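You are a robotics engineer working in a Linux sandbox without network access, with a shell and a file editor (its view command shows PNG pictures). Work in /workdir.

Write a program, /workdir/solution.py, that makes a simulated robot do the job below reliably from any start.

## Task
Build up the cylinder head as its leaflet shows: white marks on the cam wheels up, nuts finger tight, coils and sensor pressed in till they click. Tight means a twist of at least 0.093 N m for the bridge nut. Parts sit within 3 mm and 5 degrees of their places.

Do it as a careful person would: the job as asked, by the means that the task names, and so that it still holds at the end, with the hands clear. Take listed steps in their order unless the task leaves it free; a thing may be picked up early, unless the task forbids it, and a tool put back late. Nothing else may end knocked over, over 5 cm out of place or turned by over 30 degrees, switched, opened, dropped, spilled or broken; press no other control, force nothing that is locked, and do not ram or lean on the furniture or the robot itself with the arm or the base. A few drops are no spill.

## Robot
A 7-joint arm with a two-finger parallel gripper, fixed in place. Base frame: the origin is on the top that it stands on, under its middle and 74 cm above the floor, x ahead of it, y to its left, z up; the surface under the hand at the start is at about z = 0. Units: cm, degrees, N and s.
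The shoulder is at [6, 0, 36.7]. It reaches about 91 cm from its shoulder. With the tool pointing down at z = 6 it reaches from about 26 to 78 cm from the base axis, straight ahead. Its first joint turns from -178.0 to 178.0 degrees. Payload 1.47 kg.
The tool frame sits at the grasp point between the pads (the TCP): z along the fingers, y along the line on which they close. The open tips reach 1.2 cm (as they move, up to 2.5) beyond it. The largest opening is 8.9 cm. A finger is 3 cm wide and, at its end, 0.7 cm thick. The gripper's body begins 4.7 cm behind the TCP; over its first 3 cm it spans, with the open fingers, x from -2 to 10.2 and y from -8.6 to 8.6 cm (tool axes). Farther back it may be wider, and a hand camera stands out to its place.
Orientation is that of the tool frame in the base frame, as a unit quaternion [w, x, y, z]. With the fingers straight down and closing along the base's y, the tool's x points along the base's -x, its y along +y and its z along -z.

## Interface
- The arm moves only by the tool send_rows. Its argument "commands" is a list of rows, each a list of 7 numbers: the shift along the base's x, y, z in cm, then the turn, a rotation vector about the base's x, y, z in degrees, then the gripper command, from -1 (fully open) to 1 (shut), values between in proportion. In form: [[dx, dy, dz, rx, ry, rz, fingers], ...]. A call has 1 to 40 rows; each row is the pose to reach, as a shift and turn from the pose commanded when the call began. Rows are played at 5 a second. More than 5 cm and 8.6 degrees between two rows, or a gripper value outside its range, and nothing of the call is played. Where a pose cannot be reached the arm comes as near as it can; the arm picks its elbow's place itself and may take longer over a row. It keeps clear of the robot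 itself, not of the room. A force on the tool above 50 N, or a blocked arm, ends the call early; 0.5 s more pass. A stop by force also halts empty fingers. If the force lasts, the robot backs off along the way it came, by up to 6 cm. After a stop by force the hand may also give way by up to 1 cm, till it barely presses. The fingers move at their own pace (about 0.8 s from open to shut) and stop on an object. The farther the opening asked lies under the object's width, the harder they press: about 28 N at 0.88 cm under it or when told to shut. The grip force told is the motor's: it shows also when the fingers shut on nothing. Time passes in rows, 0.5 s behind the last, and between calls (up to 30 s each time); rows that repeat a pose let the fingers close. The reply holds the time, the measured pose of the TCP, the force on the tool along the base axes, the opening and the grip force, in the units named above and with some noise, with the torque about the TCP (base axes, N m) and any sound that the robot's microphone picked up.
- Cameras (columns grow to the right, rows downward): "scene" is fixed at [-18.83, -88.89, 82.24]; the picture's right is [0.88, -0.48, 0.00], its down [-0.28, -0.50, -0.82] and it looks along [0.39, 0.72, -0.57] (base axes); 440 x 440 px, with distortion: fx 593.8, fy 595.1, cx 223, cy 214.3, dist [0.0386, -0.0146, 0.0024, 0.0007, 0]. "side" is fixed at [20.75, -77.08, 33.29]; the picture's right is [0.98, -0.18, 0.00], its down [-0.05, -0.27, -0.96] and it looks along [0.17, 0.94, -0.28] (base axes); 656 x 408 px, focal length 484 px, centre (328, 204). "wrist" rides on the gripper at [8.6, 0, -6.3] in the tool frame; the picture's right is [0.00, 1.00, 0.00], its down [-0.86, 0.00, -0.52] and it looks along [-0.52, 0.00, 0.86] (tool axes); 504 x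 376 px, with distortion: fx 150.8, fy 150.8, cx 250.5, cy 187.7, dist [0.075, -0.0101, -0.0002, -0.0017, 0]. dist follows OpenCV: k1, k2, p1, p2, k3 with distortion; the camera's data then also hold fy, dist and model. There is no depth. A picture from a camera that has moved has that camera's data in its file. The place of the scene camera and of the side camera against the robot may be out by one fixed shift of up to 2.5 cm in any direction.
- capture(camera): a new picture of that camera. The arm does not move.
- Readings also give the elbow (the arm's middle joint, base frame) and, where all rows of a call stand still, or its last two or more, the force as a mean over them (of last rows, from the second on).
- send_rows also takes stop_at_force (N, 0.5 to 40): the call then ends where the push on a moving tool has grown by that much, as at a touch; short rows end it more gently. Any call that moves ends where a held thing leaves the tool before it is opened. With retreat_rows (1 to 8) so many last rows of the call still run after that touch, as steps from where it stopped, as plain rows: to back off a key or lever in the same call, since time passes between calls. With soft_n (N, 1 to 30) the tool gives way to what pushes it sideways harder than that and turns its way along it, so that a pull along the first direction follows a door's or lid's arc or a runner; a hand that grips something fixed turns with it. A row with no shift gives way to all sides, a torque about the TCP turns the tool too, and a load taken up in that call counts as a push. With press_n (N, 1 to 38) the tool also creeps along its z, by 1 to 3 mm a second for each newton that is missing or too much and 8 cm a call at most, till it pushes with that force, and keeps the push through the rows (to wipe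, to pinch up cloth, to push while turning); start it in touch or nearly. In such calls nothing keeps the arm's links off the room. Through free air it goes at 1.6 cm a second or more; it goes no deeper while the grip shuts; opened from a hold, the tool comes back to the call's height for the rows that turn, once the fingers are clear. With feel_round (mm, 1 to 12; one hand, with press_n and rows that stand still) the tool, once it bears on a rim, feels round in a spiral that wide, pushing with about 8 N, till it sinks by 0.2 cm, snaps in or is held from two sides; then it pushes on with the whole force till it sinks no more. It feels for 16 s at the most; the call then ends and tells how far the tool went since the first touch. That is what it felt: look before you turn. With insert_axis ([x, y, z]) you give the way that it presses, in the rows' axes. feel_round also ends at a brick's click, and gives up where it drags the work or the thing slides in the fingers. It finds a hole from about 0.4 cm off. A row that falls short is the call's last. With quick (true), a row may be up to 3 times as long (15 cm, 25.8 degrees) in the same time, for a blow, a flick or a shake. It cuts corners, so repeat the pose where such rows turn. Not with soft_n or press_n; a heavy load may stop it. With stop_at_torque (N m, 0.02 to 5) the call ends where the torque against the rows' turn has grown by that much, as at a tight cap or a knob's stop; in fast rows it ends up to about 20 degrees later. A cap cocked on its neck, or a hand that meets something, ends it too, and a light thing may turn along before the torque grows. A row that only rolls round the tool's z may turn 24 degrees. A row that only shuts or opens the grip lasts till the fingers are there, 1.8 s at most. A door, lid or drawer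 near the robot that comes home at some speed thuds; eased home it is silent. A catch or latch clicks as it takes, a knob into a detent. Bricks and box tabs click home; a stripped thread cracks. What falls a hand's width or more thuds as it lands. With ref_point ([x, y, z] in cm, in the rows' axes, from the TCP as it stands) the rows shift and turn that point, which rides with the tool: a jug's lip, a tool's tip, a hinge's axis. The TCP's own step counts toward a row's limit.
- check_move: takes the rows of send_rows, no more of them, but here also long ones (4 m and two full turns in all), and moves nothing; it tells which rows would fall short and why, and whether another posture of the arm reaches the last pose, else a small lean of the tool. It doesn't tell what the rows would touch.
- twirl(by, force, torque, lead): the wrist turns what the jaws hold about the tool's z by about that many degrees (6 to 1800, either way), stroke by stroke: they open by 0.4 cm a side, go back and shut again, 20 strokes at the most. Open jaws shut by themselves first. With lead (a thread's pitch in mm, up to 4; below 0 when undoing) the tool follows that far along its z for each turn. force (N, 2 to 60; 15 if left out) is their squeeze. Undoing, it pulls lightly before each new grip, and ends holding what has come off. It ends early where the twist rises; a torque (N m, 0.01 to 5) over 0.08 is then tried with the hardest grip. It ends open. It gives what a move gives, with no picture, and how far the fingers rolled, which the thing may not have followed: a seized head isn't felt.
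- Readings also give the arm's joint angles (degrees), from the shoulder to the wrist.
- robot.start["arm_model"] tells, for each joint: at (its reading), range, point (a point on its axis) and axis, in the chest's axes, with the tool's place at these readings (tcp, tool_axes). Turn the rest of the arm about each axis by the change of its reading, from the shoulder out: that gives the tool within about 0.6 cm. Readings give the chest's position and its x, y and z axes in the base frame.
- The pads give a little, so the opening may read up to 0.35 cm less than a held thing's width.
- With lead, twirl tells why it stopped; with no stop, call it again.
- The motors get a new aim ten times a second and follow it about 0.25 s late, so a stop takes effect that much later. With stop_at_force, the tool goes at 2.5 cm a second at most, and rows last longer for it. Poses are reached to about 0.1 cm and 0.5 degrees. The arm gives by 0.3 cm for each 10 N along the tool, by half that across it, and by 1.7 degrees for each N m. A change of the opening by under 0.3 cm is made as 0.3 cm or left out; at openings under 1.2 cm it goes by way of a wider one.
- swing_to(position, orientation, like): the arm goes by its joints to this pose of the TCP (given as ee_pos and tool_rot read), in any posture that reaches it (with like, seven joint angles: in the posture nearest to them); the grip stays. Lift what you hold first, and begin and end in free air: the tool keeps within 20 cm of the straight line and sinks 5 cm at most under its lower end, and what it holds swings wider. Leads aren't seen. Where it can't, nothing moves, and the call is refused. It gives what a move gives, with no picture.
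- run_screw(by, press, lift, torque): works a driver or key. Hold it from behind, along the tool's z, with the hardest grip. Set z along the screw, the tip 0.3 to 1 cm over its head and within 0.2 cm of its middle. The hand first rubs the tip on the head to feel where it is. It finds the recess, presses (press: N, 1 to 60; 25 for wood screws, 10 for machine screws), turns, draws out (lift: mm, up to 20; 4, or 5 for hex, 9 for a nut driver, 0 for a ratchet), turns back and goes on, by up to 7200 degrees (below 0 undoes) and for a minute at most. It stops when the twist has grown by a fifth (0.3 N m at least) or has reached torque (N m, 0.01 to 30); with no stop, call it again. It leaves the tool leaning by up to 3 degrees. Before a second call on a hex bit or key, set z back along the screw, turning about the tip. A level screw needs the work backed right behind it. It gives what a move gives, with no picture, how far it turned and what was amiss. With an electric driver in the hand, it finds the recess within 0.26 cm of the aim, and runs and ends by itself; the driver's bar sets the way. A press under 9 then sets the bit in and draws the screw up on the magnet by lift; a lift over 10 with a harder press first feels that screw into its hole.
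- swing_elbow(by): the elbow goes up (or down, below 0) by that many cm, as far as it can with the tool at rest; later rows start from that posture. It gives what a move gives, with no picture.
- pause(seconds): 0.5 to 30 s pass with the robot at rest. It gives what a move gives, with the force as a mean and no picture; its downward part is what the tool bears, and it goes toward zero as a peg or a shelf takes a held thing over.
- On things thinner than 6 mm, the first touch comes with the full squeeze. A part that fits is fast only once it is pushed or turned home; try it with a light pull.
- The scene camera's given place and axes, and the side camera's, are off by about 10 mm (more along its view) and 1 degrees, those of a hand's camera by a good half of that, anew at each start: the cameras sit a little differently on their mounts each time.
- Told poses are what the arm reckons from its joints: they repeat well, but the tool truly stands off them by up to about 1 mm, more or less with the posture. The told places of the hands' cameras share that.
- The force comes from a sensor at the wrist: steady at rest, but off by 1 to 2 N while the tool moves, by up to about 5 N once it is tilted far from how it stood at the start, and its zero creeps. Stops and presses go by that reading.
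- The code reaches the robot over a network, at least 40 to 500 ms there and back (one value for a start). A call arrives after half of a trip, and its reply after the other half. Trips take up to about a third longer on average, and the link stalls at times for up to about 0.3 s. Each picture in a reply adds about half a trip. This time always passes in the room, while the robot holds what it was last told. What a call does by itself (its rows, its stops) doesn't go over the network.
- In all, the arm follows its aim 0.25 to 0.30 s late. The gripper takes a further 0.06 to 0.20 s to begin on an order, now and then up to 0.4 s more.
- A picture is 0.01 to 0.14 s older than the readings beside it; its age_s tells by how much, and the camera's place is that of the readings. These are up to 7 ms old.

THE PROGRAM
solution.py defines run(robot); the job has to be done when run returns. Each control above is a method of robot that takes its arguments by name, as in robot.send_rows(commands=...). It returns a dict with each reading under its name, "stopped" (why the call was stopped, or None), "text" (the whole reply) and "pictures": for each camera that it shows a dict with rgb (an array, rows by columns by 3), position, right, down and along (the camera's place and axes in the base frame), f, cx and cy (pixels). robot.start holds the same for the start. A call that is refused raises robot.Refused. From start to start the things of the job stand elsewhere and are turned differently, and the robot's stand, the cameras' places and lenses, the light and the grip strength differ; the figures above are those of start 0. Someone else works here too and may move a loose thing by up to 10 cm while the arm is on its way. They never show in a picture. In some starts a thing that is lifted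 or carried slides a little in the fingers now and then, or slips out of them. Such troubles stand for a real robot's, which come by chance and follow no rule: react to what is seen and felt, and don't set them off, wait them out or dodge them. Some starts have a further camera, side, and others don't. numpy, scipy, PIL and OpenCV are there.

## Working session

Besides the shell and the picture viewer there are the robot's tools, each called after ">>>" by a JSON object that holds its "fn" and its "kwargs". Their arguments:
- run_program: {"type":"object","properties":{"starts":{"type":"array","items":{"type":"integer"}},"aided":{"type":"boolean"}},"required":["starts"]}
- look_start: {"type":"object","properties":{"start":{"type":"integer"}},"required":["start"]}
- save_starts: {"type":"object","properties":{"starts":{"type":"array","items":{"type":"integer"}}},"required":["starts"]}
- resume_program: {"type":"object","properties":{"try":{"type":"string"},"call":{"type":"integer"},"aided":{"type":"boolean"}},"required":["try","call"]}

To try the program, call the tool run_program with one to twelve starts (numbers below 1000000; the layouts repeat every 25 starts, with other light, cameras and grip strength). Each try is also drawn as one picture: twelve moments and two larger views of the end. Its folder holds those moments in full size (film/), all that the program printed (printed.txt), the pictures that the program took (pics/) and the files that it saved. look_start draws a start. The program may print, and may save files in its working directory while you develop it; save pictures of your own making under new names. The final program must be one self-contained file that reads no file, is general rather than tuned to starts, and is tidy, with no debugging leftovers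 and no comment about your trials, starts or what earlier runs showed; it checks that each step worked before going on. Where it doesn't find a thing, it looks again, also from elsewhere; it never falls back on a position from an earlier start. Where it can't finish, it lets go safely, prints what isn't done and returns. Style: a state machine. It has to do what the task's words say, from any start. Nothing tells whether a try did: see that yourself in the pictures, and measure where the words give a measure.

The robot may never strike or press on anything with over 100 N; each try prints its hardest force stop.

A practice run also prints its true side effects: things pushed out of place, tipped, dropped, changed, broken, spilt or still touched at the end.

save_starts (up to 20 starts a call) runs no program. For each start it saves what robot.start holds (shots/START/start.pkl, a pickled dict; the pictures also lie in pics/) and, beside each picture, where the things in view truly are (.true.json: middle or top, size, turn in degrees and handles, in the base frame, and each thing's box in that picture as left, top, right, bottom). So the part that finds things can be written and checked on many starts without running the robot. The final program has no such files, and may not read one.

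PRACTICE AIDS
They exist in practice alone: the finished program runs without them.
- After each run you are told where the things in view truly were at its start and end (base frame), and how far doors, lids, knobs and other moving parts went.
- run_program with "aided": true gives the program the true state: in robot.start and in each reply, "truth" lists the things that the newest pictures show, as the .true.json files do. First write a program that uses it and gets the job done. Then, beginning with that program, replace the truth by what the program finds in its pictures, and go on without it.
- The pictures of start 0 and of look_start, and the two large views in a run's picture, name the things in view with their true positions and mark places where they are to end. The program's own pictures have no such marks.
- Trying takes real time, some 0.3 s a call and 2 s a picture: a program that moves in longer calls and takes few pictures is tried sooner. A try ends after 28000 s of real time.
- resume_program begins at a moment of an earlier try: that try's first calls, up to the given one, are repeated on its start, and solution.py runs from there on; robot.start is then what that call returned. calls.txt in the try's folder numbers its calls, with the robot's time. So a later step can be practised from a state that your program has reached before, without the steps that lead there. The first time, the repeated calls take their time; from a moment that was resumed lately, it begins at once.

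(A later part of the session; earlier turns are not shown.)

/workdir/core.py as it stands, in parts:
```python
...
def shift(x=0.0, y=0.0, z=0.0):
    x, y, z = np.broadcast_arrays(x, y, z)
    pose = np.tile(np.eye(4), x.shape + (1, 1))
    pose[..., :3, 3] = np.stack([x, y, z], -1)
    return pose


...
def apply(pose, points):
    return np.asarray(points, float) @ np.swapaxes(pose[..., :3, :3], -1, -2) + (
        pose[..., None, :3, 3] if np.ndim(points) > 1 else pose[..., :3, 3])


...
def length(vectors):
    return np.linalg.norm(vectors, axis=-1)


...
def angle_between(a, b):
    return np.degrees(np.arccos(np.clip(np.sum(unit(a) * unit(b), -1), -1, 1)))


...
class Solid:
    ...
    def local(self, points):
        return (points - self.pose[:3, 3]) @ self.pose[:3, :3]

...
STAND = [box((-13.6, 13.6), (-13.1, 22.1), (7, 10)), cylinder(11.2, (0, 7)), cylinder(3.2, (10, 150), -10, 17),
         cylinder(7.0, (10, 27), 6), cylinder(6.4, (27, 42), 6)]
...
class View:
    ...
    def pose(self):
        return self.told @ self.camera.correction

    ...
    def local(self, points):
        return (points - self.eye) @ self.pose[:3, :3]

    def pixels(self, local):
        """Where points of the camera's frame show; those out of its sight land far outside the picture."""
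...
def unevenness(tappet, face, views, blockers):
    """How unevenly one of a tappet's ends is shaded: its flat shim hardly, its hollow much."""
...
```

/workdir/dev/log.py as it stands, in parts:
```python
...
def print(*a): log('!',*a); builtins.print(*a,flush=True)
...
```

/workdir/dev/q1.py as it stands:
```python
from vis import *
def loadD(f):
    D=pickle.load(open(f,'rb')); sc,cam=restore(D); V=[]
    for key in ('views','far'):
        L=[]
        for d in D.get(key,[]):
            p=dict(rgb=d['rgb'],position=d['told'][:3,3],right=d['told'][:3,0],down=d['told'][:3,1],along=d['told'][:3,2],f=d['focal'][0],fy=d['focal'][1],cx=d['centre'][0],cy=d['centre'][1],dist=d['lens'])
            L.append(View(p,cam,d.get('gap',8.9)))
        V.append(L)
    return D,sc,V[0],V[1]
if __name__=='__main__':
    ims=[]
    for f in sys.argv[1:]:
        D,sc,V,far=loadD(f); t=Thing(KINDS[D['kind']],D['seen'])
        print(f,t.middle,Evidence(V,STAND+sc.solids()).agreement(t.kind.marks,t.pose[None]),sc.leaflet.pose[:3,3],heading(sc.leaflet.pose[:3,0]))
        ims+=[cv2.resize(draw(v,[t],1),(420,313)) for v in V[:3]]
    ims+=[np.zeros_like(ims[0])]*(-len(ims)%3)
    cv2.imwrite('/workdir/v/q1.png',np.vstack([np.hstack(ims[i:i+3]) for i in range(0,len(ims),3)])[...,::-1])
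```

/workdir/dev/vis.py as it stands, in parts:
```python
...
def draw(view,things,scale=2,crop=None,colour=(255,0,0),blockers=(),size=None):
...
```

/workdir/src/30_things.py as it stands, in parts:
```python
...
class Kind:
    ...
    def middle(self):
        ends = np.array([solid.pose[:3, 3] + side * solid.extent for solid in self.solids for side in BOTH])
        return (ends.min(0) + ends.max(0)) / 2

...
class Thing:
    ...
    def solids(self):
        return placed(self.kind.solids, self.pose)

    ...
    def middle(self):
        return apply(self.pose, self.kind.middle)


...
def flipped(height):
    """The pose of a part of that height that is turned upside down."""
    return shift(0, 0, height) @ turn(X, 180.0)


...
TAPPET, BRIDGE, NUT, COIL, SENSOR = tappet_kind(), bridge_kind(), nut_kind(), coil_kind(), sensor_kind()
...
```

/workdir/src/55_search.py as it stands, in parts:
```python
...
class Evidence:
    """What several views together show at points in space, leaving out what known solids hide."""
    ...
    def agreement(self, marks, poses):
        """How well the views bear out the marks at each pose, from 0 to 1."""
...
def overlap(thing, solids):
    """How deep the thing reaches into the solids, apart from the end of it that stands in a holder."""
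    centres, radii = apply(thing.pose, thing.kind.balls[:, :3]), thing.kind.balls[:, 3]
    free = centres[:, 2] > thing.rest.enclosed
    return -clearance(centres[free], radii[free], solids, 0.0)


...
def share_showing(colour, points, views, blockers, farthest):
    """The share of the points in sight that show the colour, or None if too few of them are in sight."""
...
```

```bash
cd /workdir/runs; grep -nE '^!' 041_start129/log.txt | head -3; n=$(grep -n 'held thing left' 041_start129/log.txt | head -1 | cut -d: -f1); sed -n "$((n-8)),$((n+42))p" 041_start129/log.txt | cut -c1-220; tail -8 041_start129/log.txt; echo ======; n=$(grep -n "fingers' way" 041_start134/log.txt | head -1 | cut -d: -f1); head -12 041_start134/log.txt | cut -c1-250; sed -n "$((n-6)),$((n+60))p" 041_start134/log.txt | cut -c1-220
```

```text
489:! pick: the arm was stopped: stopped in row 4: the held thing left the tool; the commanded pose is now the measured one
493:! carry: no place was found for the coil
497:! carry: no place was found for the coil
  mark ex 0.61 0.84 tilt0
CHOOSE #1629 t2625 cpu61 m206
  plan 16 coil [55.1 -19.90 6.80]  0.37 w 3.00 lean 0 0
PICK #1629 t2625 cpu61 m206
  confirm 0.74 0.61 [55.0 -19.74 6.80] [-0.10 0.16 -0.00] 
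  confirm 0.72 0.66 [55.0 -19.74 6.80] [-0.00 0.00 -0.00] 
  shut 2.96 3.00 [0.04 -0.09 0.03] [-0.20 0.60 -0.40]
  hand ref 1651 0.68 2.96 
    stopped send_rows 1653 stopped in row 4: the held thing left the tool; the commanded pose is now the measured one [55.1 -19.82 15.75] 1.60
! pick: the arm was stopped: stopped in row 4: the held thing left the tool; the commanded pose is now the measured one
RECOVER #1653 t2655 cpu62 m206
CARRY #1655 t2658 cpu62 m206
  hand now 1657 0.36 1.60 
! carry: no place was found for the coil
RECOVER #1657 t2660 cpu62 m206
CARRY #1658 t2662 cpu62 m206
  hand now 1660 0.34 1.60 
! carry: no place was found for the coil
RECOVER #1660 t2663 cpu62 m206
CARRY #1661 t2665 cpu62 m206
  hand now 1663 0.31 1.60 
! carry: no place was found for the coil
RECOVER #1663 t2666 cpu62 m206
CARRY #1664 t2668 cpu62 m206
  hand now 1666 0.33 1.60 
! carry: no place was found for the coil
RECOVER #1666 t2669 cpu62 m206
CARRY #1667 t2671 cpu62 m206
  hand now 1669 0.34 1.60 
! carry: no place was found for the coil
RECOVER #1669 t2672 cpu62 m206
CARRY #1670 t2674 cpu62 m206
  hand now 1672 0.34 1.60 
! carry: no place was found for the coil
RECOVER #1672 t2676 cpu62 m206
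CARRY #1673 t2677 cpu62 m206
  hand now 1675 0.33 1.60 
! carry: no place was found for the coil
RECOVER #1675 t2679 cpu62 m206
CARRY #1676 t2681 cpu62 m206
  hand now 1678 0.33 1.60 
! carry: no place was found for the coil
RECOVER #1678 t2682 cpu62 m206
CARRY #1679 t2684 cpu62 m206
  hand now 1681 0.35 1.60 
! carry: no place was found for the coil
RECOVER #1681 t2685 cpu62 m206
CARRY #1682 t2687 cpu62 m206
  hand now 1684 0.33 1.60 
! carry: no place was found for the coil
RECOVER #1684 t2688 cpu63 m206
! carry: no place was found for the coil
RECOVER #1711 t2717 cpu63 m206
CARRY #1712 t2719 cpu63 m206
  hand now 1714 0.34 1.60 
! carry: no place was found for the coil
FINISH #1714 t2720 cpu63 m206
  hand now 1716 0.37 1.60 
! Not done: not fitted: coil, coil, sensor
======
SURVEY #0 t0 cpu0 m86
head 0.17 [27.7 29.0] -88.04 [0.04 -0.17 -1.62] [0.52 -0.15 0.07]
! survey: the head could not be measured
RECOVER #51 t64 cpu7 m160
SURVEY #51 t64 cpu7 m160
head 0.66 [27.9 24.9] -89.95 [0.15 -0.77 -1.56] [-0.11 -0.46 -0.27]
  scene 26 tap:0.84 coi:0.82 cam:0.64 inl:0.68 exh:0.67 coi:0.71 sen:0.68 bri:0.77 tap:0.76 nut:0.82
CHOOSE #138 t187 cpu42 m212
  plan 0 tappet [36.4 -29.9 1.30]  1.24 w 2.80 lean 0 0
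PICK #138 t187 cpu42 m212
  confirm 0.85 0.98 [36.6 -29.8 1.30] [0.23 0.07 0.00] T[-0.01 -0.12 0.00]t0
  confirm 0.80 0.99 [36.6 -29.8 1.30] [-0.05 -0.04 0.00] T[0.04 -0.08 0.00]t0
READ_MARKS #469 t632 cpu49 m212
CHOOSE #469 t632 cpu49 m212
  plan 7 tappet [14.64 9.14 1.30] STAGE t0 h0.0 5.70 w 2.80 lean 45 45
PICK #469 t632 cpu51 m212
  confirm 0.86 0.94 [14.61 9.13 1.30] [-0.03 -0.01 0.00] T[-0.01 0.07 0.00]t0
  confirm 0.81 0.96 [14.67 9.19 1.30] [0.06 0.07 0.00] T[-0.07 0.01 0.00]t0
! pick: the tappet has something in the fingers' way
RECOVER #485 t659 cpu51 m212
CHOOSE #489 t663 cpu51 m212
SEARCH #489 t663 cpu51 m212
  scene 5 tap:0.84 coi:0.82 cam:0.64 inl:0.68 exh:0.67 coi:0.71 sen:0.68 bri:0.77 tap:0.86 nut:0.82
CHOOSE #508 t689 cpu52 m212
EXAMINE #508 t689 cpu52 m212
  ends 0.07 0.06
  first 180.00 0.78 [-0.03 0.14 0.00]
  ends 0.10 0.06
  examined tappet 3 tilt 180.00 score 0.73 [14.63 9.23 1.30] T[-0.03 -0.03 0.00]t0
! examine: no tappet is where one seemed to be
RECOVER #539 t740 cpu55 m212
CHOOSE #541 t743 cpu55 m212
EXAMINE #541 t743 cpu55 m212
  ends 0.16 0.06
  first 180.00 0.16 [1.22 -1.12 1.00]
  ends 0.08 0.06
  examined tappet 6 tilt 180.00 score 0.15 [11.22 4.74 2.30] T[3.38 4.46 -1.00]t0
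! examine: no tappet is where one seemed to be
RECOVER #553 t766 cpu59 m212
CHOOSE #555 t769 cpu59 m212
EXAMINE #555 t769 cpu59 m212
  ends 0.06 0.06
  first 86.33 0.27 [-0.16 -0.06 -0.84]
  ends 0.06 0.06
  examined tappet 2 tilt 101.66 score 0.24 [22.0 13.31 1.60] T[1.79 5.59 5.10]t0
! examine: no tappet is where one seemed to be
RECOVER #575 t801 cpu61 m212
CHOOSE #577 t804 cpu61 m212
EXAMINE #577 t804 cpu61 m212
  ends 0.06 0.06
  first 90.00 0.21 [-1.32 2.30 -0.90]
  ends 0.06 0.06
  examined tappet 6 tilt 0.00 score 0.31 [9.28 5.34 2.30] T[5.32 3.86 -1.00]t0
! examine: no tappet is where one seemed to be
RECOVER #585 t821 cpu65 m212
CHOOSE #587 t824 cpu65 m212
EXAMINE #587 t824 cpu65 m212
  ends 0.10 0.06
  first 180.00 0.25 [-0.14 -0.29 -0.00]
  ends 0.04 0.06
  examined tappet 6 tilt 0.00 score 0.26 [11.11 -4.62 2.30] T[3.49 13.82 -1.00]t0
! examine: no tappet is where one seemed to be
RECOVER #595 t837 cpu69 m212
CHOOSE #597 t841 cpu69 m212
EXAMINE #597 t841 cpu69 m212
  ends 0.09 0.06
  first 180.00 0.23 [-1.01 -2.64 0.00]
  ends 0.03 0.06
  examined tappet 6 tilt 0.00 score 0.23 [11.18 -4.23 2.30] T[3.42 13.43 -1.00]t0
! examine: no tappet is where one seemed to be
RECOVER #605 t853 cpu73 m212
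CHOOSE #607 t856 cpu73 m212
EXAMINE #607 t856 cpu73 m212
  ends 0.06 0.06
  first 87.20 0.10 [0.21 0.00 -0.97]
  ends 0.04 0.06
  examined tappet 3 tilt 10.54 score 0.08 [34.5 13.09 1.22] T[-2.30 9.61 5.48]t0
! examine: no tappet is where one seemed to be
RECOVER #634 t909 cpu75 m212
```

```bash
cd /workdir; cat src/57_examine.py; grep -n "^STAND" -A4 src/*.py | head -30; ls runs/041_start134/*.pkl | head -30; sed -n 480,490p runs/041_start134/calls.txt | cut -c1-300; cat src/65_viewpoints.py | sed -n 30,60p
```

```text
# ---------------------------------------------------------------------------------------------------------
# Close looks: which way up a part lies, and how a fitted one sits
# ---------------------------------------------------------------------------------------------------------

SHIM_UNEVENNESS = 0.06


def ways_to_lie(thing, solids):
    """Guesses at how a part lies where it was seen: each way up, turned each way, on the bench or on what is there."""
    kind, bearing = thing.kind, heading(level_frame(thing)[:3, 0])
    ground = 20 - min(solid.entry(thing.middle * [1, 1, 0] + 20 * Z, -Z[None])[0] for solid in solids + [BENCH] if not solid.round)
    leaning = ball_room(thing.pose, kind.balls, solids) < 0.5
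    for height, rest in itertools.product(np.unique([0.0, round(ground, 1)]), [*kind.rests, *kind.upsets]):
        standing = kind.is_round and abs(rest.pose[2, 2]) > 0.9
        slack = np.add(rest.slack, np.array([0.5, 12 * (standing or not kind.is_round), 12]) * (leaning or height > 0))
        for yaw in np.arange(0.0, 360, 360 if standing else 30 if kind.size < 3.5 else 180):
            pose = turn(Z, bearing + yaw) @ moved(rest.pose, height * Z)
            yield Thing(kind, moved(pose, (thing.middle - apply(pose, kind.middle)) * [1, 1, 0]), replace(rest, slack=slack))


def in_each_view(thing, views, blockers):
    """For each view that shows the thing: the view, the pose that suits it alone best, and the share of edges found."""
    for view in views:
        seen = Thing(thing.kind, thing.pose)
        edges = fit_edges(seen, [view], [0.08, 0.08, 0.08, 0, 0, 0], None, blockers)
        if edges is not None:
            yield view, seen.pose, edges


def likeness(thing, views, blockers):
    """How well the views bear out the details of a thing at its pose, from 0 to 1; less if only its outline is in sight."""
    detail = Thing(thing.kind.detail or thing.kind, thing.pose)
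    edges = np.mean([edges for _, _, edges in in_each_view(detail, views, blockers)]
                    or [0.6 * edges for _, _, edges in in_each_view(thing, views, blockers)] or [0.0])
    for mark in detail.kind.marks if thing.kind.detail else ():
        shown = share_showing(mark.colour, apply(thing.pose, mark.points), views, blockers, 60) or 0.0
        edges = (edges + min(shown / mark.share, 1)) / 2
    return edges


def unevenness(tappet, face, views, blockers):
    """How unevenly one of a tappet's ends is shaded: its flat shim hardly, its hollow much."""
    disc, found = np.r_[ring(0.9, 0, 16), ring(0.6, 0, 10), ring(0.3, 0, 5)], []
    for view, pose, _ in in_each_view(tappet, views, blockers):
        end = pose @ face
        shown = disc[view.sees(apply(end, disc), blockers)]
        if angle_between(view.eye - end[:3, 3], end[:3, 2]) < 68 and len(shown) > 0.7 * len(disc):
            shades = sample(cv2.blur(view.rgb, (3, 3)), view.pixels(view.local(apply(end, shown)))).mean(-1)
            slope = shown + Z
            found.append(np.std(shades - slope @ np.linalg.lstsq(slope, shades, rcond=None)[0]) / (shades.mean() + 10))
    return np.median(found) if found else SHIM_UNEVENNESS


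def as_it_lies(thing, views, solids):
    """The way of lying that the views bear out best, as a thing whose score is its likeness."""
    blockers, tried = STAND + solids, []
    for guess in ways_to_lie(thing, solids):
        tried.append((fit_resting(guess, views, blockers) or 0.0, guess))
    tried = sorted(tried, key=lambda pair: -pair[0])[:12]
    for _, guess in tried:
        guess.score = likeness(guess, views, blockers)
    best = max(tried, key=lambda pair: pair[0] + 2 * pair[1].score)[1]
    if best.kind is TAPPET:
        top, foot = (unevenness(best, face, views, blockers) for face in (shift(z=2.6), flipped(0.0)))
        log("  ends", top, foot)
        best.pose = best.pose @ flipped(2.6) if top > foot else best.pose
    best.rest = replace(best.rest, slack=np.minimum(best.rest.slack, 0 if best.kind.is_round else 5))
    settle(best, blockers)
    return best


def mark_angle(cam, view, blockers):
    """The angle about a fitted camshaft's axis by which its white mark is off the top; None if the view does not tell."""
    frame, rolls, best, angle = cam.pose @ shift(-11.55), np.arange(-180.0, 180.0, 3.0), 0.45, None
    face = apply(cam.pose @ turn(X, rolls), lattice(-12.15, [-0.3, 0, 0.3], [2.45, 2.6, 2.75])).reshape(-1, 3)
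    whiteness = sample(view.rgb, view.pixels(view.local(face))).min(-1) * view.sees(face, blockers)
    whitest = rolls[np.argmax(whiteness.reshape(len(rolls), -1).mean(1) * (1 - np.abs(rolls) / 600))]
    for guess in whitest + np.array([0.0, -9.0, 9.0]):
        wheel = Thing(cam.kind.detail, cam.pose @ turn(X, guess))
        edges = fit_edges(wheel, [view], [0.25, 0.12, 0.08, 8, 0, 0], frame, blockers) or 0.0
        if edges > best:
            best, angle = edges + 0.03, float(turn_between(frame, wheel.pose) @ frame[:3, 0])
    log("  mark", cam.kind.name[:2], angle, best, log_tilt(cam))
    return angle
src/20_robot.py:24:STAND = [box((-13.6, 13.6), (-13.1, 22.1), (7, 10)), cylinder(11.2, (0, 7)), cylinder(3.2, (10, 150), -10, 17),
src/20_robot.py-25-         cylinder(7.0, (10, 27), 6), cylinder(6.4, (27, 42), 6)]
src/20_robot.py-26-
src/20_robot.py-27-# Balls (x, y, z, radius) on the links, by the number of the joint that carries them.
src/20_robot.py-28-LINK_BALLS = {
--
src/60_paths.py:10:STAND_ZONE = [solid.grown(0.5) for solid in STAND]
src/60_paths.py-11-HAND_BULK = np.array([(0, y, z, 3.6) for y in BOTH * 2.5 for z in (-7, -13)] + [(9.2, 0, -7.4, 2.4), (0, 0, 0, 2.8)])
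src/60_paths.py-12-NO_LOAD = np.zeros((0, 4))
src/60_paths.py-13-
src/60_paths.py-14-
runs/041_start134/check246.pkl
runs/041_start134/exam1034.pkl
runs/041_start134/exam1099.pkl
runs/041_start134/exam539.pkl
runs/041_start134/exam553.pkl
runs/041_start134/exam575.pkl
runs/041_start134/exam585.pkl
runs/041_start134/exam595.pkl
runs/041_start134/exam605.pkl
runs/041_start134/exam634.pkl
runs/041_start134/exam679.pkl
runs/041_start134/exam699.pkl
runs/041_start134/exam761.pkl
runs/041_start134/exam772.pkl
runs/041_start134/exam823.pkl
runs/041_start134/exam842.pkl
runs/041_start134/exam876.pkl
runs/041_start134/exam887.pkl
runs/041_start134/exam920.pkl
runs/041_start134/exam974.pkl
runs/041_start134/exam984.pkl
runs/041_start134/hand159.pkl
runs/041_start134/hand164.pkl
runs/041_start134/hand169.pkl
runs/041_start134/hand173.pkl
runs/041_start134/hand204.pkl
runs/041_start134/hand209.pkl
runs/041_start134/hand213.pkl
runs/041_start134/hand217.pkl
runs/041_start134/hand266.pkl
480 652.4 s pause
481 653.2 s send_rows
482 654.3 s pause
483 655.1 s send_rows
484 656.2 s pause
485 658.6 s send_rows
486 660.2 s send_rows
487 662.1 s send_rows
488 662.2 s check_move
489 663.0 s send_rows
490 664.7 s send_rows
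    chosen = []
    while len(chosen) < min(most, len(choices)):
        gains = (1 - np.exp(-sights)) @ unseen ** 2
        gains[chosen] = 0
        if gains.max() <= 0:
            break
        chosen.append(int(np.argmax(gains)))
        unseen = unseen * np.exp(-sights[chosen[-1]])
    return choices[chosen]


def close_viewpoints(scene, thing, focus, direction, nearest):
    """Visits that show a point of a thing from that direction, the nearest first."""
    place, turns = Place(thing.kind, thing.pose, scene.obstacles()), tool_turns()
    seen = -direction @ (turns @ CAMERA_MOUNT)[:, :3, :3]
    turns = turns[(np.abs(seen[:, 0]) < 0.8 * seen[:, 2]) & (seen[:, 1] > -0.75 * seen[:, 2]) & (seen[:, 1] < 0.3 * seen[:, 2])]
    for distance in nearest + np.array([0.0, 2, 5, 9]):
        eye = focus + distance * direction
        if len(turns) and not hidden(eye, focus[None] + 0.3 * direction, scene.obstacles(thing) + STAND)[0]:
            tools = moved(turns, eye - (turns @ CAMERA_MOUNT)[:, :3, 3])
            yield from place.visits(tools, FULL_GAP, hand_room(tools, FULL_GAP, place.obstacles + [BENCH]) - 1.0, 3)


def tour(start, stops):
    """The postures in an order that keeps the swings short."""
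    left, order = list(stops), [start]
    while left:
        order.append(left.pop(int(np.argmin(joint_distance(np.array(left), order[-1])))))
    return order[1:]
```

```bash
cd /workdir; cat dev/log.py; sed -n 165,183p src/30_things.py
```

```text
import pickle, time, os, copy
def fmt(a):
    if isinstance(a,np.ndarray): return '['+' '.join(f'{x:.2f}' if abs(x)<20 else f'{x:.1f}' for x in a.ravel())+']'
    return f'{a:.2f}' if isinstance(a,(float,np.floating)) else str(a)
import builtins, resource
def log(*a):
    with open('log.txt','a') as f: builtins.print(*map(fmt,a),file=f)
def print(*a): log('!',*a); builtins.print(*a,flush=True)
def log_tail(job): return ' '.join(l for l in job.arm.robot.last['text'].split('\n') if 'rolled' in l)[:150]
def log_truth(job,thing):
    T=[t for t in job.arm.robot.truth if thing.kind.name.split()[-1] in t['name'] and 'board' not in t['name'] and 'rack' not in t['name'] and 'tray' not in t['name'] and not (thing.kind is BRIDGE and 'nut' in t['name']) and not('camshaft' in t['name'] and thing.kind.name!=t['name'])]
    if not T: return ''
    mid=thing.middle if thing.kind is not HEAD else apply(thing.pose,[1.7,0,6.25])
    t=min(T,key=lambda t:length(t['centre']-mid)); return 'T'+fmt(t['centre']-mid)+f"t{t.get('tilt')}"
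def log_tilt(thing):
    T=[t for t in Counting.me.truth if t['name']==thing.kind.name]; return f"tilt{T[0].get('tilt')}" if T else ''
def log_views(job,tag,views): pickle.dump(snapshot(job,views=[pack(v) for v in views],seat=SEATS.index(job.seat),truth=job.arm.robot.truth),open(f'{tag}{job.arm.robot.n}.pkl','wb'))
def log_examined(job,thing,seen,views):
    log('  examined',seen.kind.name,len(views),'tilt',angle_between(seen.pose[:3,2],Z),'score',seen.score,seen.middle,log_truth(job,seen))
    pickle.dump(snapshot(job,views=[pack(v) for v in views],far=[pack(v) for v in job.quest.views[:8]],kind=thing.kind.name,pose=thing.pose,seen=seen.pose),open(f'exam{job.arm.robot.n}.pkl','wb'))
class Counting:
    def __init__(s,robot): Counting.me=s; s.r=robot; s.n=0; s.t=0; s.pics=0; s.Refused=robot.Refused; s.start=robot.start; s.last=robot.start; s.truth=[]; s.truths={}
    def __getattr__(s,name):
        def f(**kw):
            try: r=getattr(s.r,name)(**kw)
            except s.Refused as e: log('    refused',name,str(e)[:170]); raise
            s.n+=1; s.t=r.get('time_s',s.t)
            if 'ee_pos' in r: s.last=r
            if name=='capture' and r.get('truth'):
                s.truth=r['truth']; s.truth=s.truth['things'] if isinstance(s.truth,dict) and 'things' in s.truth else s.truth
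                with open('truth.pkl','ab') as g: pickle.dump((s.n,s.truth),g)
            if 'heard' in r.get('text',''): log('   ',[l for l in r['text'].split('\n') if 'heard' in l],name,s.n)
            if re.search('left the|limit|block',r.get('stopped') or '') or r.get('stopped') and not kw.get('stop_at_force') and not kw.get('feel_round') and name!='twirl': log('    stopped',name,s.n,r['stopped'][:150],np.array(r.get('ee_pos')),r.get('finger_gap'))
            if name=='check_move' and r.get('would fall short'): log('    check_move:',r['text'][:260].replace('\n',' '))
            return r
        return f
def pack(v): return dict(rgb=v.rgb,told=v.told,focal=v.focal,centre=v.centre,lens=v.lens,gap=v.gap)
_init=View.__init__
def _view(s,picture,camera,gap): _init(s,picture,camera,gap); s.gap=gap
View.__init__=_view
def things_of(sc): 
    f=lambda t:(t.kind.name,t.pose,t.score,(t.rest.pose,t.rest.slack,t.rest.enclosed) if t.rest else 0)
    return dict(head=f(sc.head),leaflet=f(sc.leaflet),loose=[f(t) for t in sc.loose],fitted={SEATS.index(s):f(t) for s,t in sc.fitted.items()},area=sc.area.hull.points[sc.area.hull.vertices])
def snapshot(job,**more):
    c=job.arm.camera; return dict(scene=things_of(job.scene),mount=c.mount,correction=c.correction,gains=c.gains,opening=job.arm.opening,**more)
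def log_state(job,state):
    r=job.arm.robot; log(f'{state.name} #{r.n} t{r.t:.0f} cpu{time.process_time():.0f} m{resource.getrusage(0).ru_maxrss//1024}')
    if state is State.CHOOSE: pickle.dump(snapshot(job,quest=job.quest and (job.quest.kind.name,job.quest.spot,job.quest.rounds)),open(f'state{r.n}.pkl','wb'))
def log_scene(job,views):
    sc=job.scene; log('  scene',len(views),' '.join(f"{k.name[:3]}:{min([t.score for t in sc.parts(k)]+[1]):.2f}"+(f'(-{sc.missing(k)})' if sc.missing(k) else '') for k in STOCK))
    pickle.dump(snapshot(job,views=[pack(v) for v in views]),open(f'views{job.arm.robot.n}.pkl','wb'))
def log_plan(job):
    p=job.plan; lean=lambda T:round(angle_between(T[:3,2],-Z))
    if isinstance(p,Push): log('  plan push',p.thing.kind.name,p.thing.middle,p.contact,p.stroke,lean(p.visit.tool),p.visit.tool[2,3],'top'*int(p.by_top)); return
    log('  plan',SEATS.index(job.seat),p.thing.kind.name,p.thing.middle,f'STAGE t{angle_between(p.stage.pose[:3,2],Z):.0f} h{p.stage.height}' if p.stage else '',p.cost,'w',p.grip.width,'lean',lean(p.start.way(p.grip).tool),lean(p.end.way(p.grip).tool))
def log_hand(job,view,tag):
    kind=job.plan.thing.kind; frame=view.tool@shift(z=1.5); out=[]; prior=view.tool@inverse(job.grip.tool)
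    out=[fit_edges(Thing(kind,prior),[view],[0.05,0.05,0,0,0,0],frame)]
    if tag=='now':
        p=seen_in_fingers(Thing(kind,prior),view).pose
        if not np.allclose(p,prior): out+=['SLID',apply(p,kind.middle)-apply(prior,kind.middle),turn_between(prior,p)]
    log('  hand',tag,job.arm.robot.n,*out,job.arm.gap,log_truth(job,Thing(kind,prior)))
    pickle.dump(snapshot(job,kind=kind.name,grip=job.grip.tool,width=job.grip.width,gap=job.arm.gap),open(f'hand{job.arm.robot.n}.pkl','wb'))
ALL={k.name:k for k in (HEAD,LEAFLET,*STOCK)}
def restore(D):
    f=lambda n,p,sc,r:Thing(ALL[n],p,ALL[n].rests[r] if isinstance(r,int) else Rest(*r),sc); S=D['scene']; area=Area(S['area']); area.inset=1.0
    sc=Scene(f(*S['head']),f(*S['leaflet']),area); sc.loose=[f(*t) for t in S['loose']]; sc.fitted={SEATS[k]:f(*t) for k,t in S['fitted'].items()}
    return sc,Camera(D['mount'],D['correction'],D['gains'])
RESUME=None
def run(robot):
    robot=Counting(robot)
    if RESUME is None: return guarded(Job(robot),State.SURVEY)
    D=pickle.load(open(RESUME,'rb')); robot.n=int(RESUME.split('state')[-1][:-4])
    robot.start=dict(robot.r.pause(seconds=.5)); robot.start['pictures']=robot.r.capture(camera='wrist')['pictures']; robot.n+=2
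    job=Job(robot); job.scene,job.arm.camera=restore(D); job.arm.opening=D['opening']; q=D.get('quest'); job.quest=Quest(ALL[q[0]],q[1]) if q else None
    guarded(job,State.CHOOSE)
def guarded(job,state):
    try: job.run(state)
    except Exception:
        import traceback; log(traceback.format_exc()); raise
    """Its frame: x along the shaft from the wheel to the tail, z toward the white mark."""
    lobes = [-4.0, -0.25, 4.4, 8.25]
    faces = (-12.05, -11.05)
    wheel, bolt, white_mark = rod(3.1, faces), rod(0.85, (-12.7, -12)), box((-12.17, -10.93), BOTH * 0.34, (1.9, 3.33))
    holes = [rod(0.42, (x, x), 0, -1.93).at(turn(X, angle)) for x in faces for angle in np.arange(0.0, 360, 72)]
    detail = Kind("cam wheel", [rod(2.95, faces), white_mark, bolt], [white_mark, *holes],
                  [Mark(Colour.GREY, lattice([-12.15, -10.95], 0, [2.3, 2.7, 3.1]), share=0.6)], 0.4)
    shaft = ([rod(1.6, BOTH * 0.15 + x) for x in (-8.9, -6.1)] + [rod(1.5, BOTH * 0.65 + x) for x in lobes]
             + [rod(1.18, (-8.9, -6.1)), rod(1.18, (10.55, 12.7)), rod(1.02, (-11.1, 10.6))])
    noses = [rod(0.85, BOTH * 0.65 + x, 1.35 * side) for x, side in zip(lobes, (1, 1, -1, -1))]
    marks = [Mark(colour, apply(shift(-11.55) @ turn(Y, 90.0), np.roll(ring(2.3, 0, 10), -2, 0))),
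             Mark(Colour.GREY, lattice(spread(-8, 12, 2))),
             Mark(Colour.GREY, np.r_[lattice([-2.1, 2.1, 6.3, 11], BOTH * 2.2), lattice(14.2, [-1, 0, 1])], False)]
    rests = [Rest(shift(z=2.3) @ turn(Y, 4.5), (0.3, 10, 2)), Rest(shift(z=4.0), (0.3, 10, 2)),
             Rest(shift(z=4.2) @ turn(Y, -5.0), (1.5, 10, 7))]
    upsets = [Rest(rests[0].pose @ turn(X, roll), (0.4, 15, 3)) for roll in np.arange(30.0, 360, 30)]
    return Kind(name, [wheel, *shaft, *noses], [wheel, white_mark, *shaft, *noses], marks, 0.8, rests, upsets, detail=detail)
```

```bash
cd /workdir/dev; export OMP_NUM_THREADS=1; python3 q1.py ../runs/041_start134/exam539.pkl; cat > t3.py <<'EOF'
from q1 import *
D,sc,V,far=loadD('../runs/041_start134/exam539.pkl'); t=Thing(TAPPET,D['seen'],TAPPET.rests[0]); o=min(sc.loose,key=lambda x:length(x.middle-t.middle)); S=sc.solids(o)
print(Evidence(V,STAND+S).agreement(TAPPET.marks,t.pose[None]),overlap(t,STAND+S),[ (v.eye,angle_between(v.eye-t.middle,Z)) for v in V])
for m in TAPPET.marks: print(m.colour,[share_showing(m.colour,apply(t.pose,m.points),[v],STAND+S) for v in V])
for v in V: print(unevenness(t,shift(z=2.6),[v],STAND+S),unevenness(t,flipped(0.),[v],STAND+S))
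ims=[np.hstack([draw(v,[t],crop=20,size=300),draw(v,[t],crop=20,size=300,colour=(0,0,0)) ]) for v in V]
ims=[]
for v in V:
    c=v.pixels(v.local(t.middle[None]))[0].astype(int); ims.append(cv2.resize(cv2.copyMakeBorder(v.rgb,99,99,99,99,0)[c[1]+99-40:c[1]+99+40,c[0]+99-40:c[0]+99+40],(400,400),interpolation=cv2.INTER_CUBIC))
cv2.imwrite('/workdir/v/q2.png',np.hstack(ims)[...,::-1])
EOF
python3 t3.py; sed -n '/^def tappet_kind/,/^def bridge/p' ../src/30_things.py; sed -n '/^class Evidence/,/^def candidates/p' ../src/55_search.py
```

```text
../runs/041_start134/exam539.pkl [14.63  9.23  1.3 ] [0.48] [47.54 24.93 -0.  ] -179.80405444985414
[0.22] -0.0 [(array([13.33, 10.  , 13.6 ]), np.float64(7.006065140153984)), (array([25.12, 11.5 , 12.31]), np.float64(44.26954092096983)), (array([14.49, 23.67, 14.18]), np.float64(48.27463753533462))]
def tappet_kind():
    body = cylinder(1.4, (0, 2.6))
    marks = [Mark(Colour.GREY, np.r_[lattice(0, 0, 2.6), ring(0.95, 2.6, 6)]), Mark(Colour.GREY, ring(2.1, 2.6), False)]
    rests, upsets = [Rest(shift()), Rest(shift(z=1.0), enclosed=1.5)], [Rest(lying(1.4)), Rest(flipped(2.6))]
    rims = [circle(1.39, 2.67), circle(1.15, 2.67), circle(1.36, 0.05), circle(1.17, 0)]
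    return Kind("tappet", [body], rims, marks, 0.5, rests, upsets, [cylinder(1.4, (0.1, 2.5))])


def camshaft_kind(name, colour):
    """Its frame: x along the shaft from the wheel to the tail, z toward the white mark."""
    lobes = [-4.0, -0.25, 4.4, 8.25]
    faces = (-12.05, -11.05)
    wheel, bolt, white_mark = rod(3.1, faces), rod(0.85, (-12.7, -12)), box((-12.17, -10.93), BOTH * 0.34, (1.9, 3.33))
    holes = [rod(0.42, (x, x), 0, -1.93).at(turn(X, angle)) for x in faces for angle in np.arange(0.0, 360, 72)]
    detail = Kind("cam wheel", [rod(2.95, faces), white_mark, bolt], [white_mark, *holes],
                  [Mark(Colour.GREY, lattice([-12.15, -10.95], 0, [2.3, 2.7, 3.1]), share=0.6)], 0.4)
    shaft = ([rod(1.6, BOTH * 0.15 + x) for x in (-8.9, -6.1)] + [rod(1.5, BOTH * 0.65 + x) for x in lobes]
             + [rod(1.18, (-8.9, -6.1)), rod(1.18, (10.55, 12.7)), rod(1.02, (-11.1, 10.6))])
    noses = [rod(0.85, BOTH * 0.65 + x, 1.35 * side) for x, side in zip(lobes, (1, 1, -1, -1))]
    marks = [Mark(colour, apply(shift(-11.55) @ turn(Y, 90.0), np.roll(ring(2.3, 0, 10), -2, 0))),
             Mark(Colour.GREY, lattice(spread(-8, 12, 2))),
             Mark(Colour.GREY, np.r_[lattice([-2.1, 2.1, 6.3, 11], BOTH * 2.2), lattice(14.2, [-1, 0, 1])], False)]
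    rests = [Rest(shift(z=2.3) @ turn(Y, 4.5), (0.3, 10, 2)), Rest(shift(z=4.0), (0.3, 10, 2)),
             Rest(shift(z=4.2) @ turn(Y, -5.0), (1.5, 10, 7))]
    upsets = [Rest(rests[0].pose @ turn(X, roll), (0.4, 15, 3)) for roll in np.arange(30.0, 360, 30)]
    return Kind(name, [wheel, *shaft, *noses], [wheel, white_mark, *shaft, *noses], marks, 0.8, rests, upsets, detail=detail)


def bridge_kind():
class Evidence:
    """What several views together show at points in space, leaving out what known solids hide."""

    def __init__(self, views, solids):
        self.views, self.solids = views, []
        self.depths = [view.depths([solid.grown(0.25) for solid in view.hand]) for view in views]
        self.cover(solids)

    def cover(self, solids):
        self.solids += solids
        grown = [solid.grown(0.25) for solid in solids]
        self.depths = [np.minimum(depths, view.depths(grown)) for view, depths in zip(self.views, self.depths)]

    def shows(self, colour, points, unseen=0.5):
        """How surely the points show the colour, from 0 to 1."""
        weights = np.full(points.shape[:-1], 6e-5)
        total = unseen * weights
        for view, depths in zip(self.views, self.depths):
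            local = view.local(points).astype(np.float32)
            pixels, distance = view.pixels(local), np.sqrt(np.einsum("...i,...i", local, local))
            inside = view.inside(pixels)
            column, row = np.moveaxis((pixels * inside[..., None] + 0.5).astype(np.int32), -1, 0)
            weight = (inside & (distance < depths[row // 2, column // 2])) / distance ** 2
            total, weights = total + weight * view.colours[colour][row, column] / 255, weights + weight
        return total / weights

    def agreement(self, marks, poses):
        """How well the views bear out the marks at each pose, from 0 to 1."""
        scores = np.ones(len(poses))
        for mark in marks:
            shown = self.shows(mark.colour, apply(poses, mark.points), 0.25 * mark.share).mean(-1)
            scores *= np.minimum(shown / mark.share, 1) if mark.present else 1 - shown
        return scores ** (1 / len(marks))


def apart(points, scores, distance, count):
    """Indices of the best points, no two of them nearer than the distance."""
    left, chosen = np.argsort(-scores), []
    while len(left) and len(chosen) < count:
        chosen.append(left[0])
        left = left[length(points[left] - points[left[0]]) > distance]
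    return np.array(chosen, int)


def rough_poses(kind, rest, evidence, area, count):
    """The poses, in one way of resting, that agree best with the views on a coarse grid over the area."""
    anchor = apply(rest.pose, kind.marks[0].points[0])
    spots = area.spots(kind.grain) + anchor[2] * Z
    shown = evidence.shows(kind.marks[0].colour, spots, 0.0)
    spots = spots[np.argsort(-shown)[:min(np.sum(shown > 0.35), 1500)]]
    radius = max(length(apply(rest.pose, mark.points)[:, :2] - anchor[:2]).max() for mark in kind.marks)
    yaws = spread(0, 360, np.degrees(1.6 * kind.grain / radius))[:-1] if radius > 3 else [0.0]
    poses = moved(turn(Z, yaws) @ moved(rest.pose, -anchor), spots[:, None]).reshape(-1, 4, 4)
    scores = np.ones(len(poses))
    for mark in kind.marks:
        thinned = Mark(mark.colour, mark.points[::len(poses) * len(mark.points) // 200000 + 1], mark.present, mark.share)
        scores *= evidence.agreement([thinned], poses) + 0.02
        kept = np.argsort(-scores)[:max(len(poses) // 4, 3000)]
        poses, scores = poses[kept], scores[kept]
    ends = apply(poses, np.array([mark.points[-1] for mark in kind.marks])).reshape(len(poses), 3 * len(kind.marks))
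    return poses[apart(ends, scores, 4 * kind.grain, count)], radius


def lying_axis(thing):
    return thing.pose[:3, 2] if thing.kind.is_round and abs(thing.pose[2, 2]) < 0.9 else thing.pose[:3, 0]


def level_frame(thing):
    """A frame at the thing's middle: z up, x along the way that the thing lies."""
    return shift(*thing.middle) @ turn(Z, heading(lying_axis(thing)))


def settle(thing, solids):
    """Lays a thing that leans on nothing just as it has to rest on the bench, since pictures tell its height less well."""
    kind, frame = thing.kind, level_frame(thing)
    resting = min((Thing(kind, rest.pose) for rest in (*kind.rests, *kind.upsets)),
                  key=lambda other: abs(other.middle[2] - thing.middle[2]) + 4 * abs(other.pose[2, 2] - thing.pose[2, 2]))
    rise, pitch = resting.middle[2] - thing.middle[2], angle_between(lying_axis(resting), Z) - angle_between(lying_axis(thing), Z)
    if rise > -0.5 and abs(pitch) < 6 and ball_room(thing.pose, kind.balls, solids) > 0.5:
        thing.pose = frame @ shift(z=rise) @ turn(Y, pitch) @ inverse(frame) @ thing.pose


def polish(thing, evidence, radius):
    """Moves the thing to where its marks agree best with the views, and tells how well they do."""
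    kind, random, frame = thing.kind, np.random.default_rng(0), level_frame(thing)
    reach = np.r_[2 * kind.grain, 2 * kind.grain, thing.rest.slack, np.degrees(3 * kind.grain / radius)]
    best = np.zeros((1, 6))
    for width in (0.45, 0.25, 0.12):
        tries = np.r_[best, np.clip(best[random.integers(len(best), size=120)] + width * random.normal(size=(120, 6)), -1, 1)]
        poses = frame @ nudge(tries * reach) @ inverse(frame) @ thing.pose
        scores = evidence.agreement(kind.marks, poses) - 0.02 * np.mean(tries[:, 2:5] ** 2, 1)
        best = tries[np.argsort(-scores)[:10]]
    thing.pose = frame @ nudge(best.mean(0) * reach) @ inverse(frame) @ thing.pose
    return scores.max()


def candidates(kind, evidence, area, count):Traceback (most recent call last):
  File "/workdir/dev/t3.py", line 4, in <module>
    for m in TAPPET.marks: print(m.colour,[share_showing(m.colour,apply(t.pose,m.points),[v],STAND+S) for v in V])
                                           ~~~~~~~~~~~~~^^^^^^^^^^^^^^^^^^^^^^^^^^^^^^^^^^^^^^^^^^^^^
TypeError: share_showing() missing 1 required positional argument: 'farthest'
```

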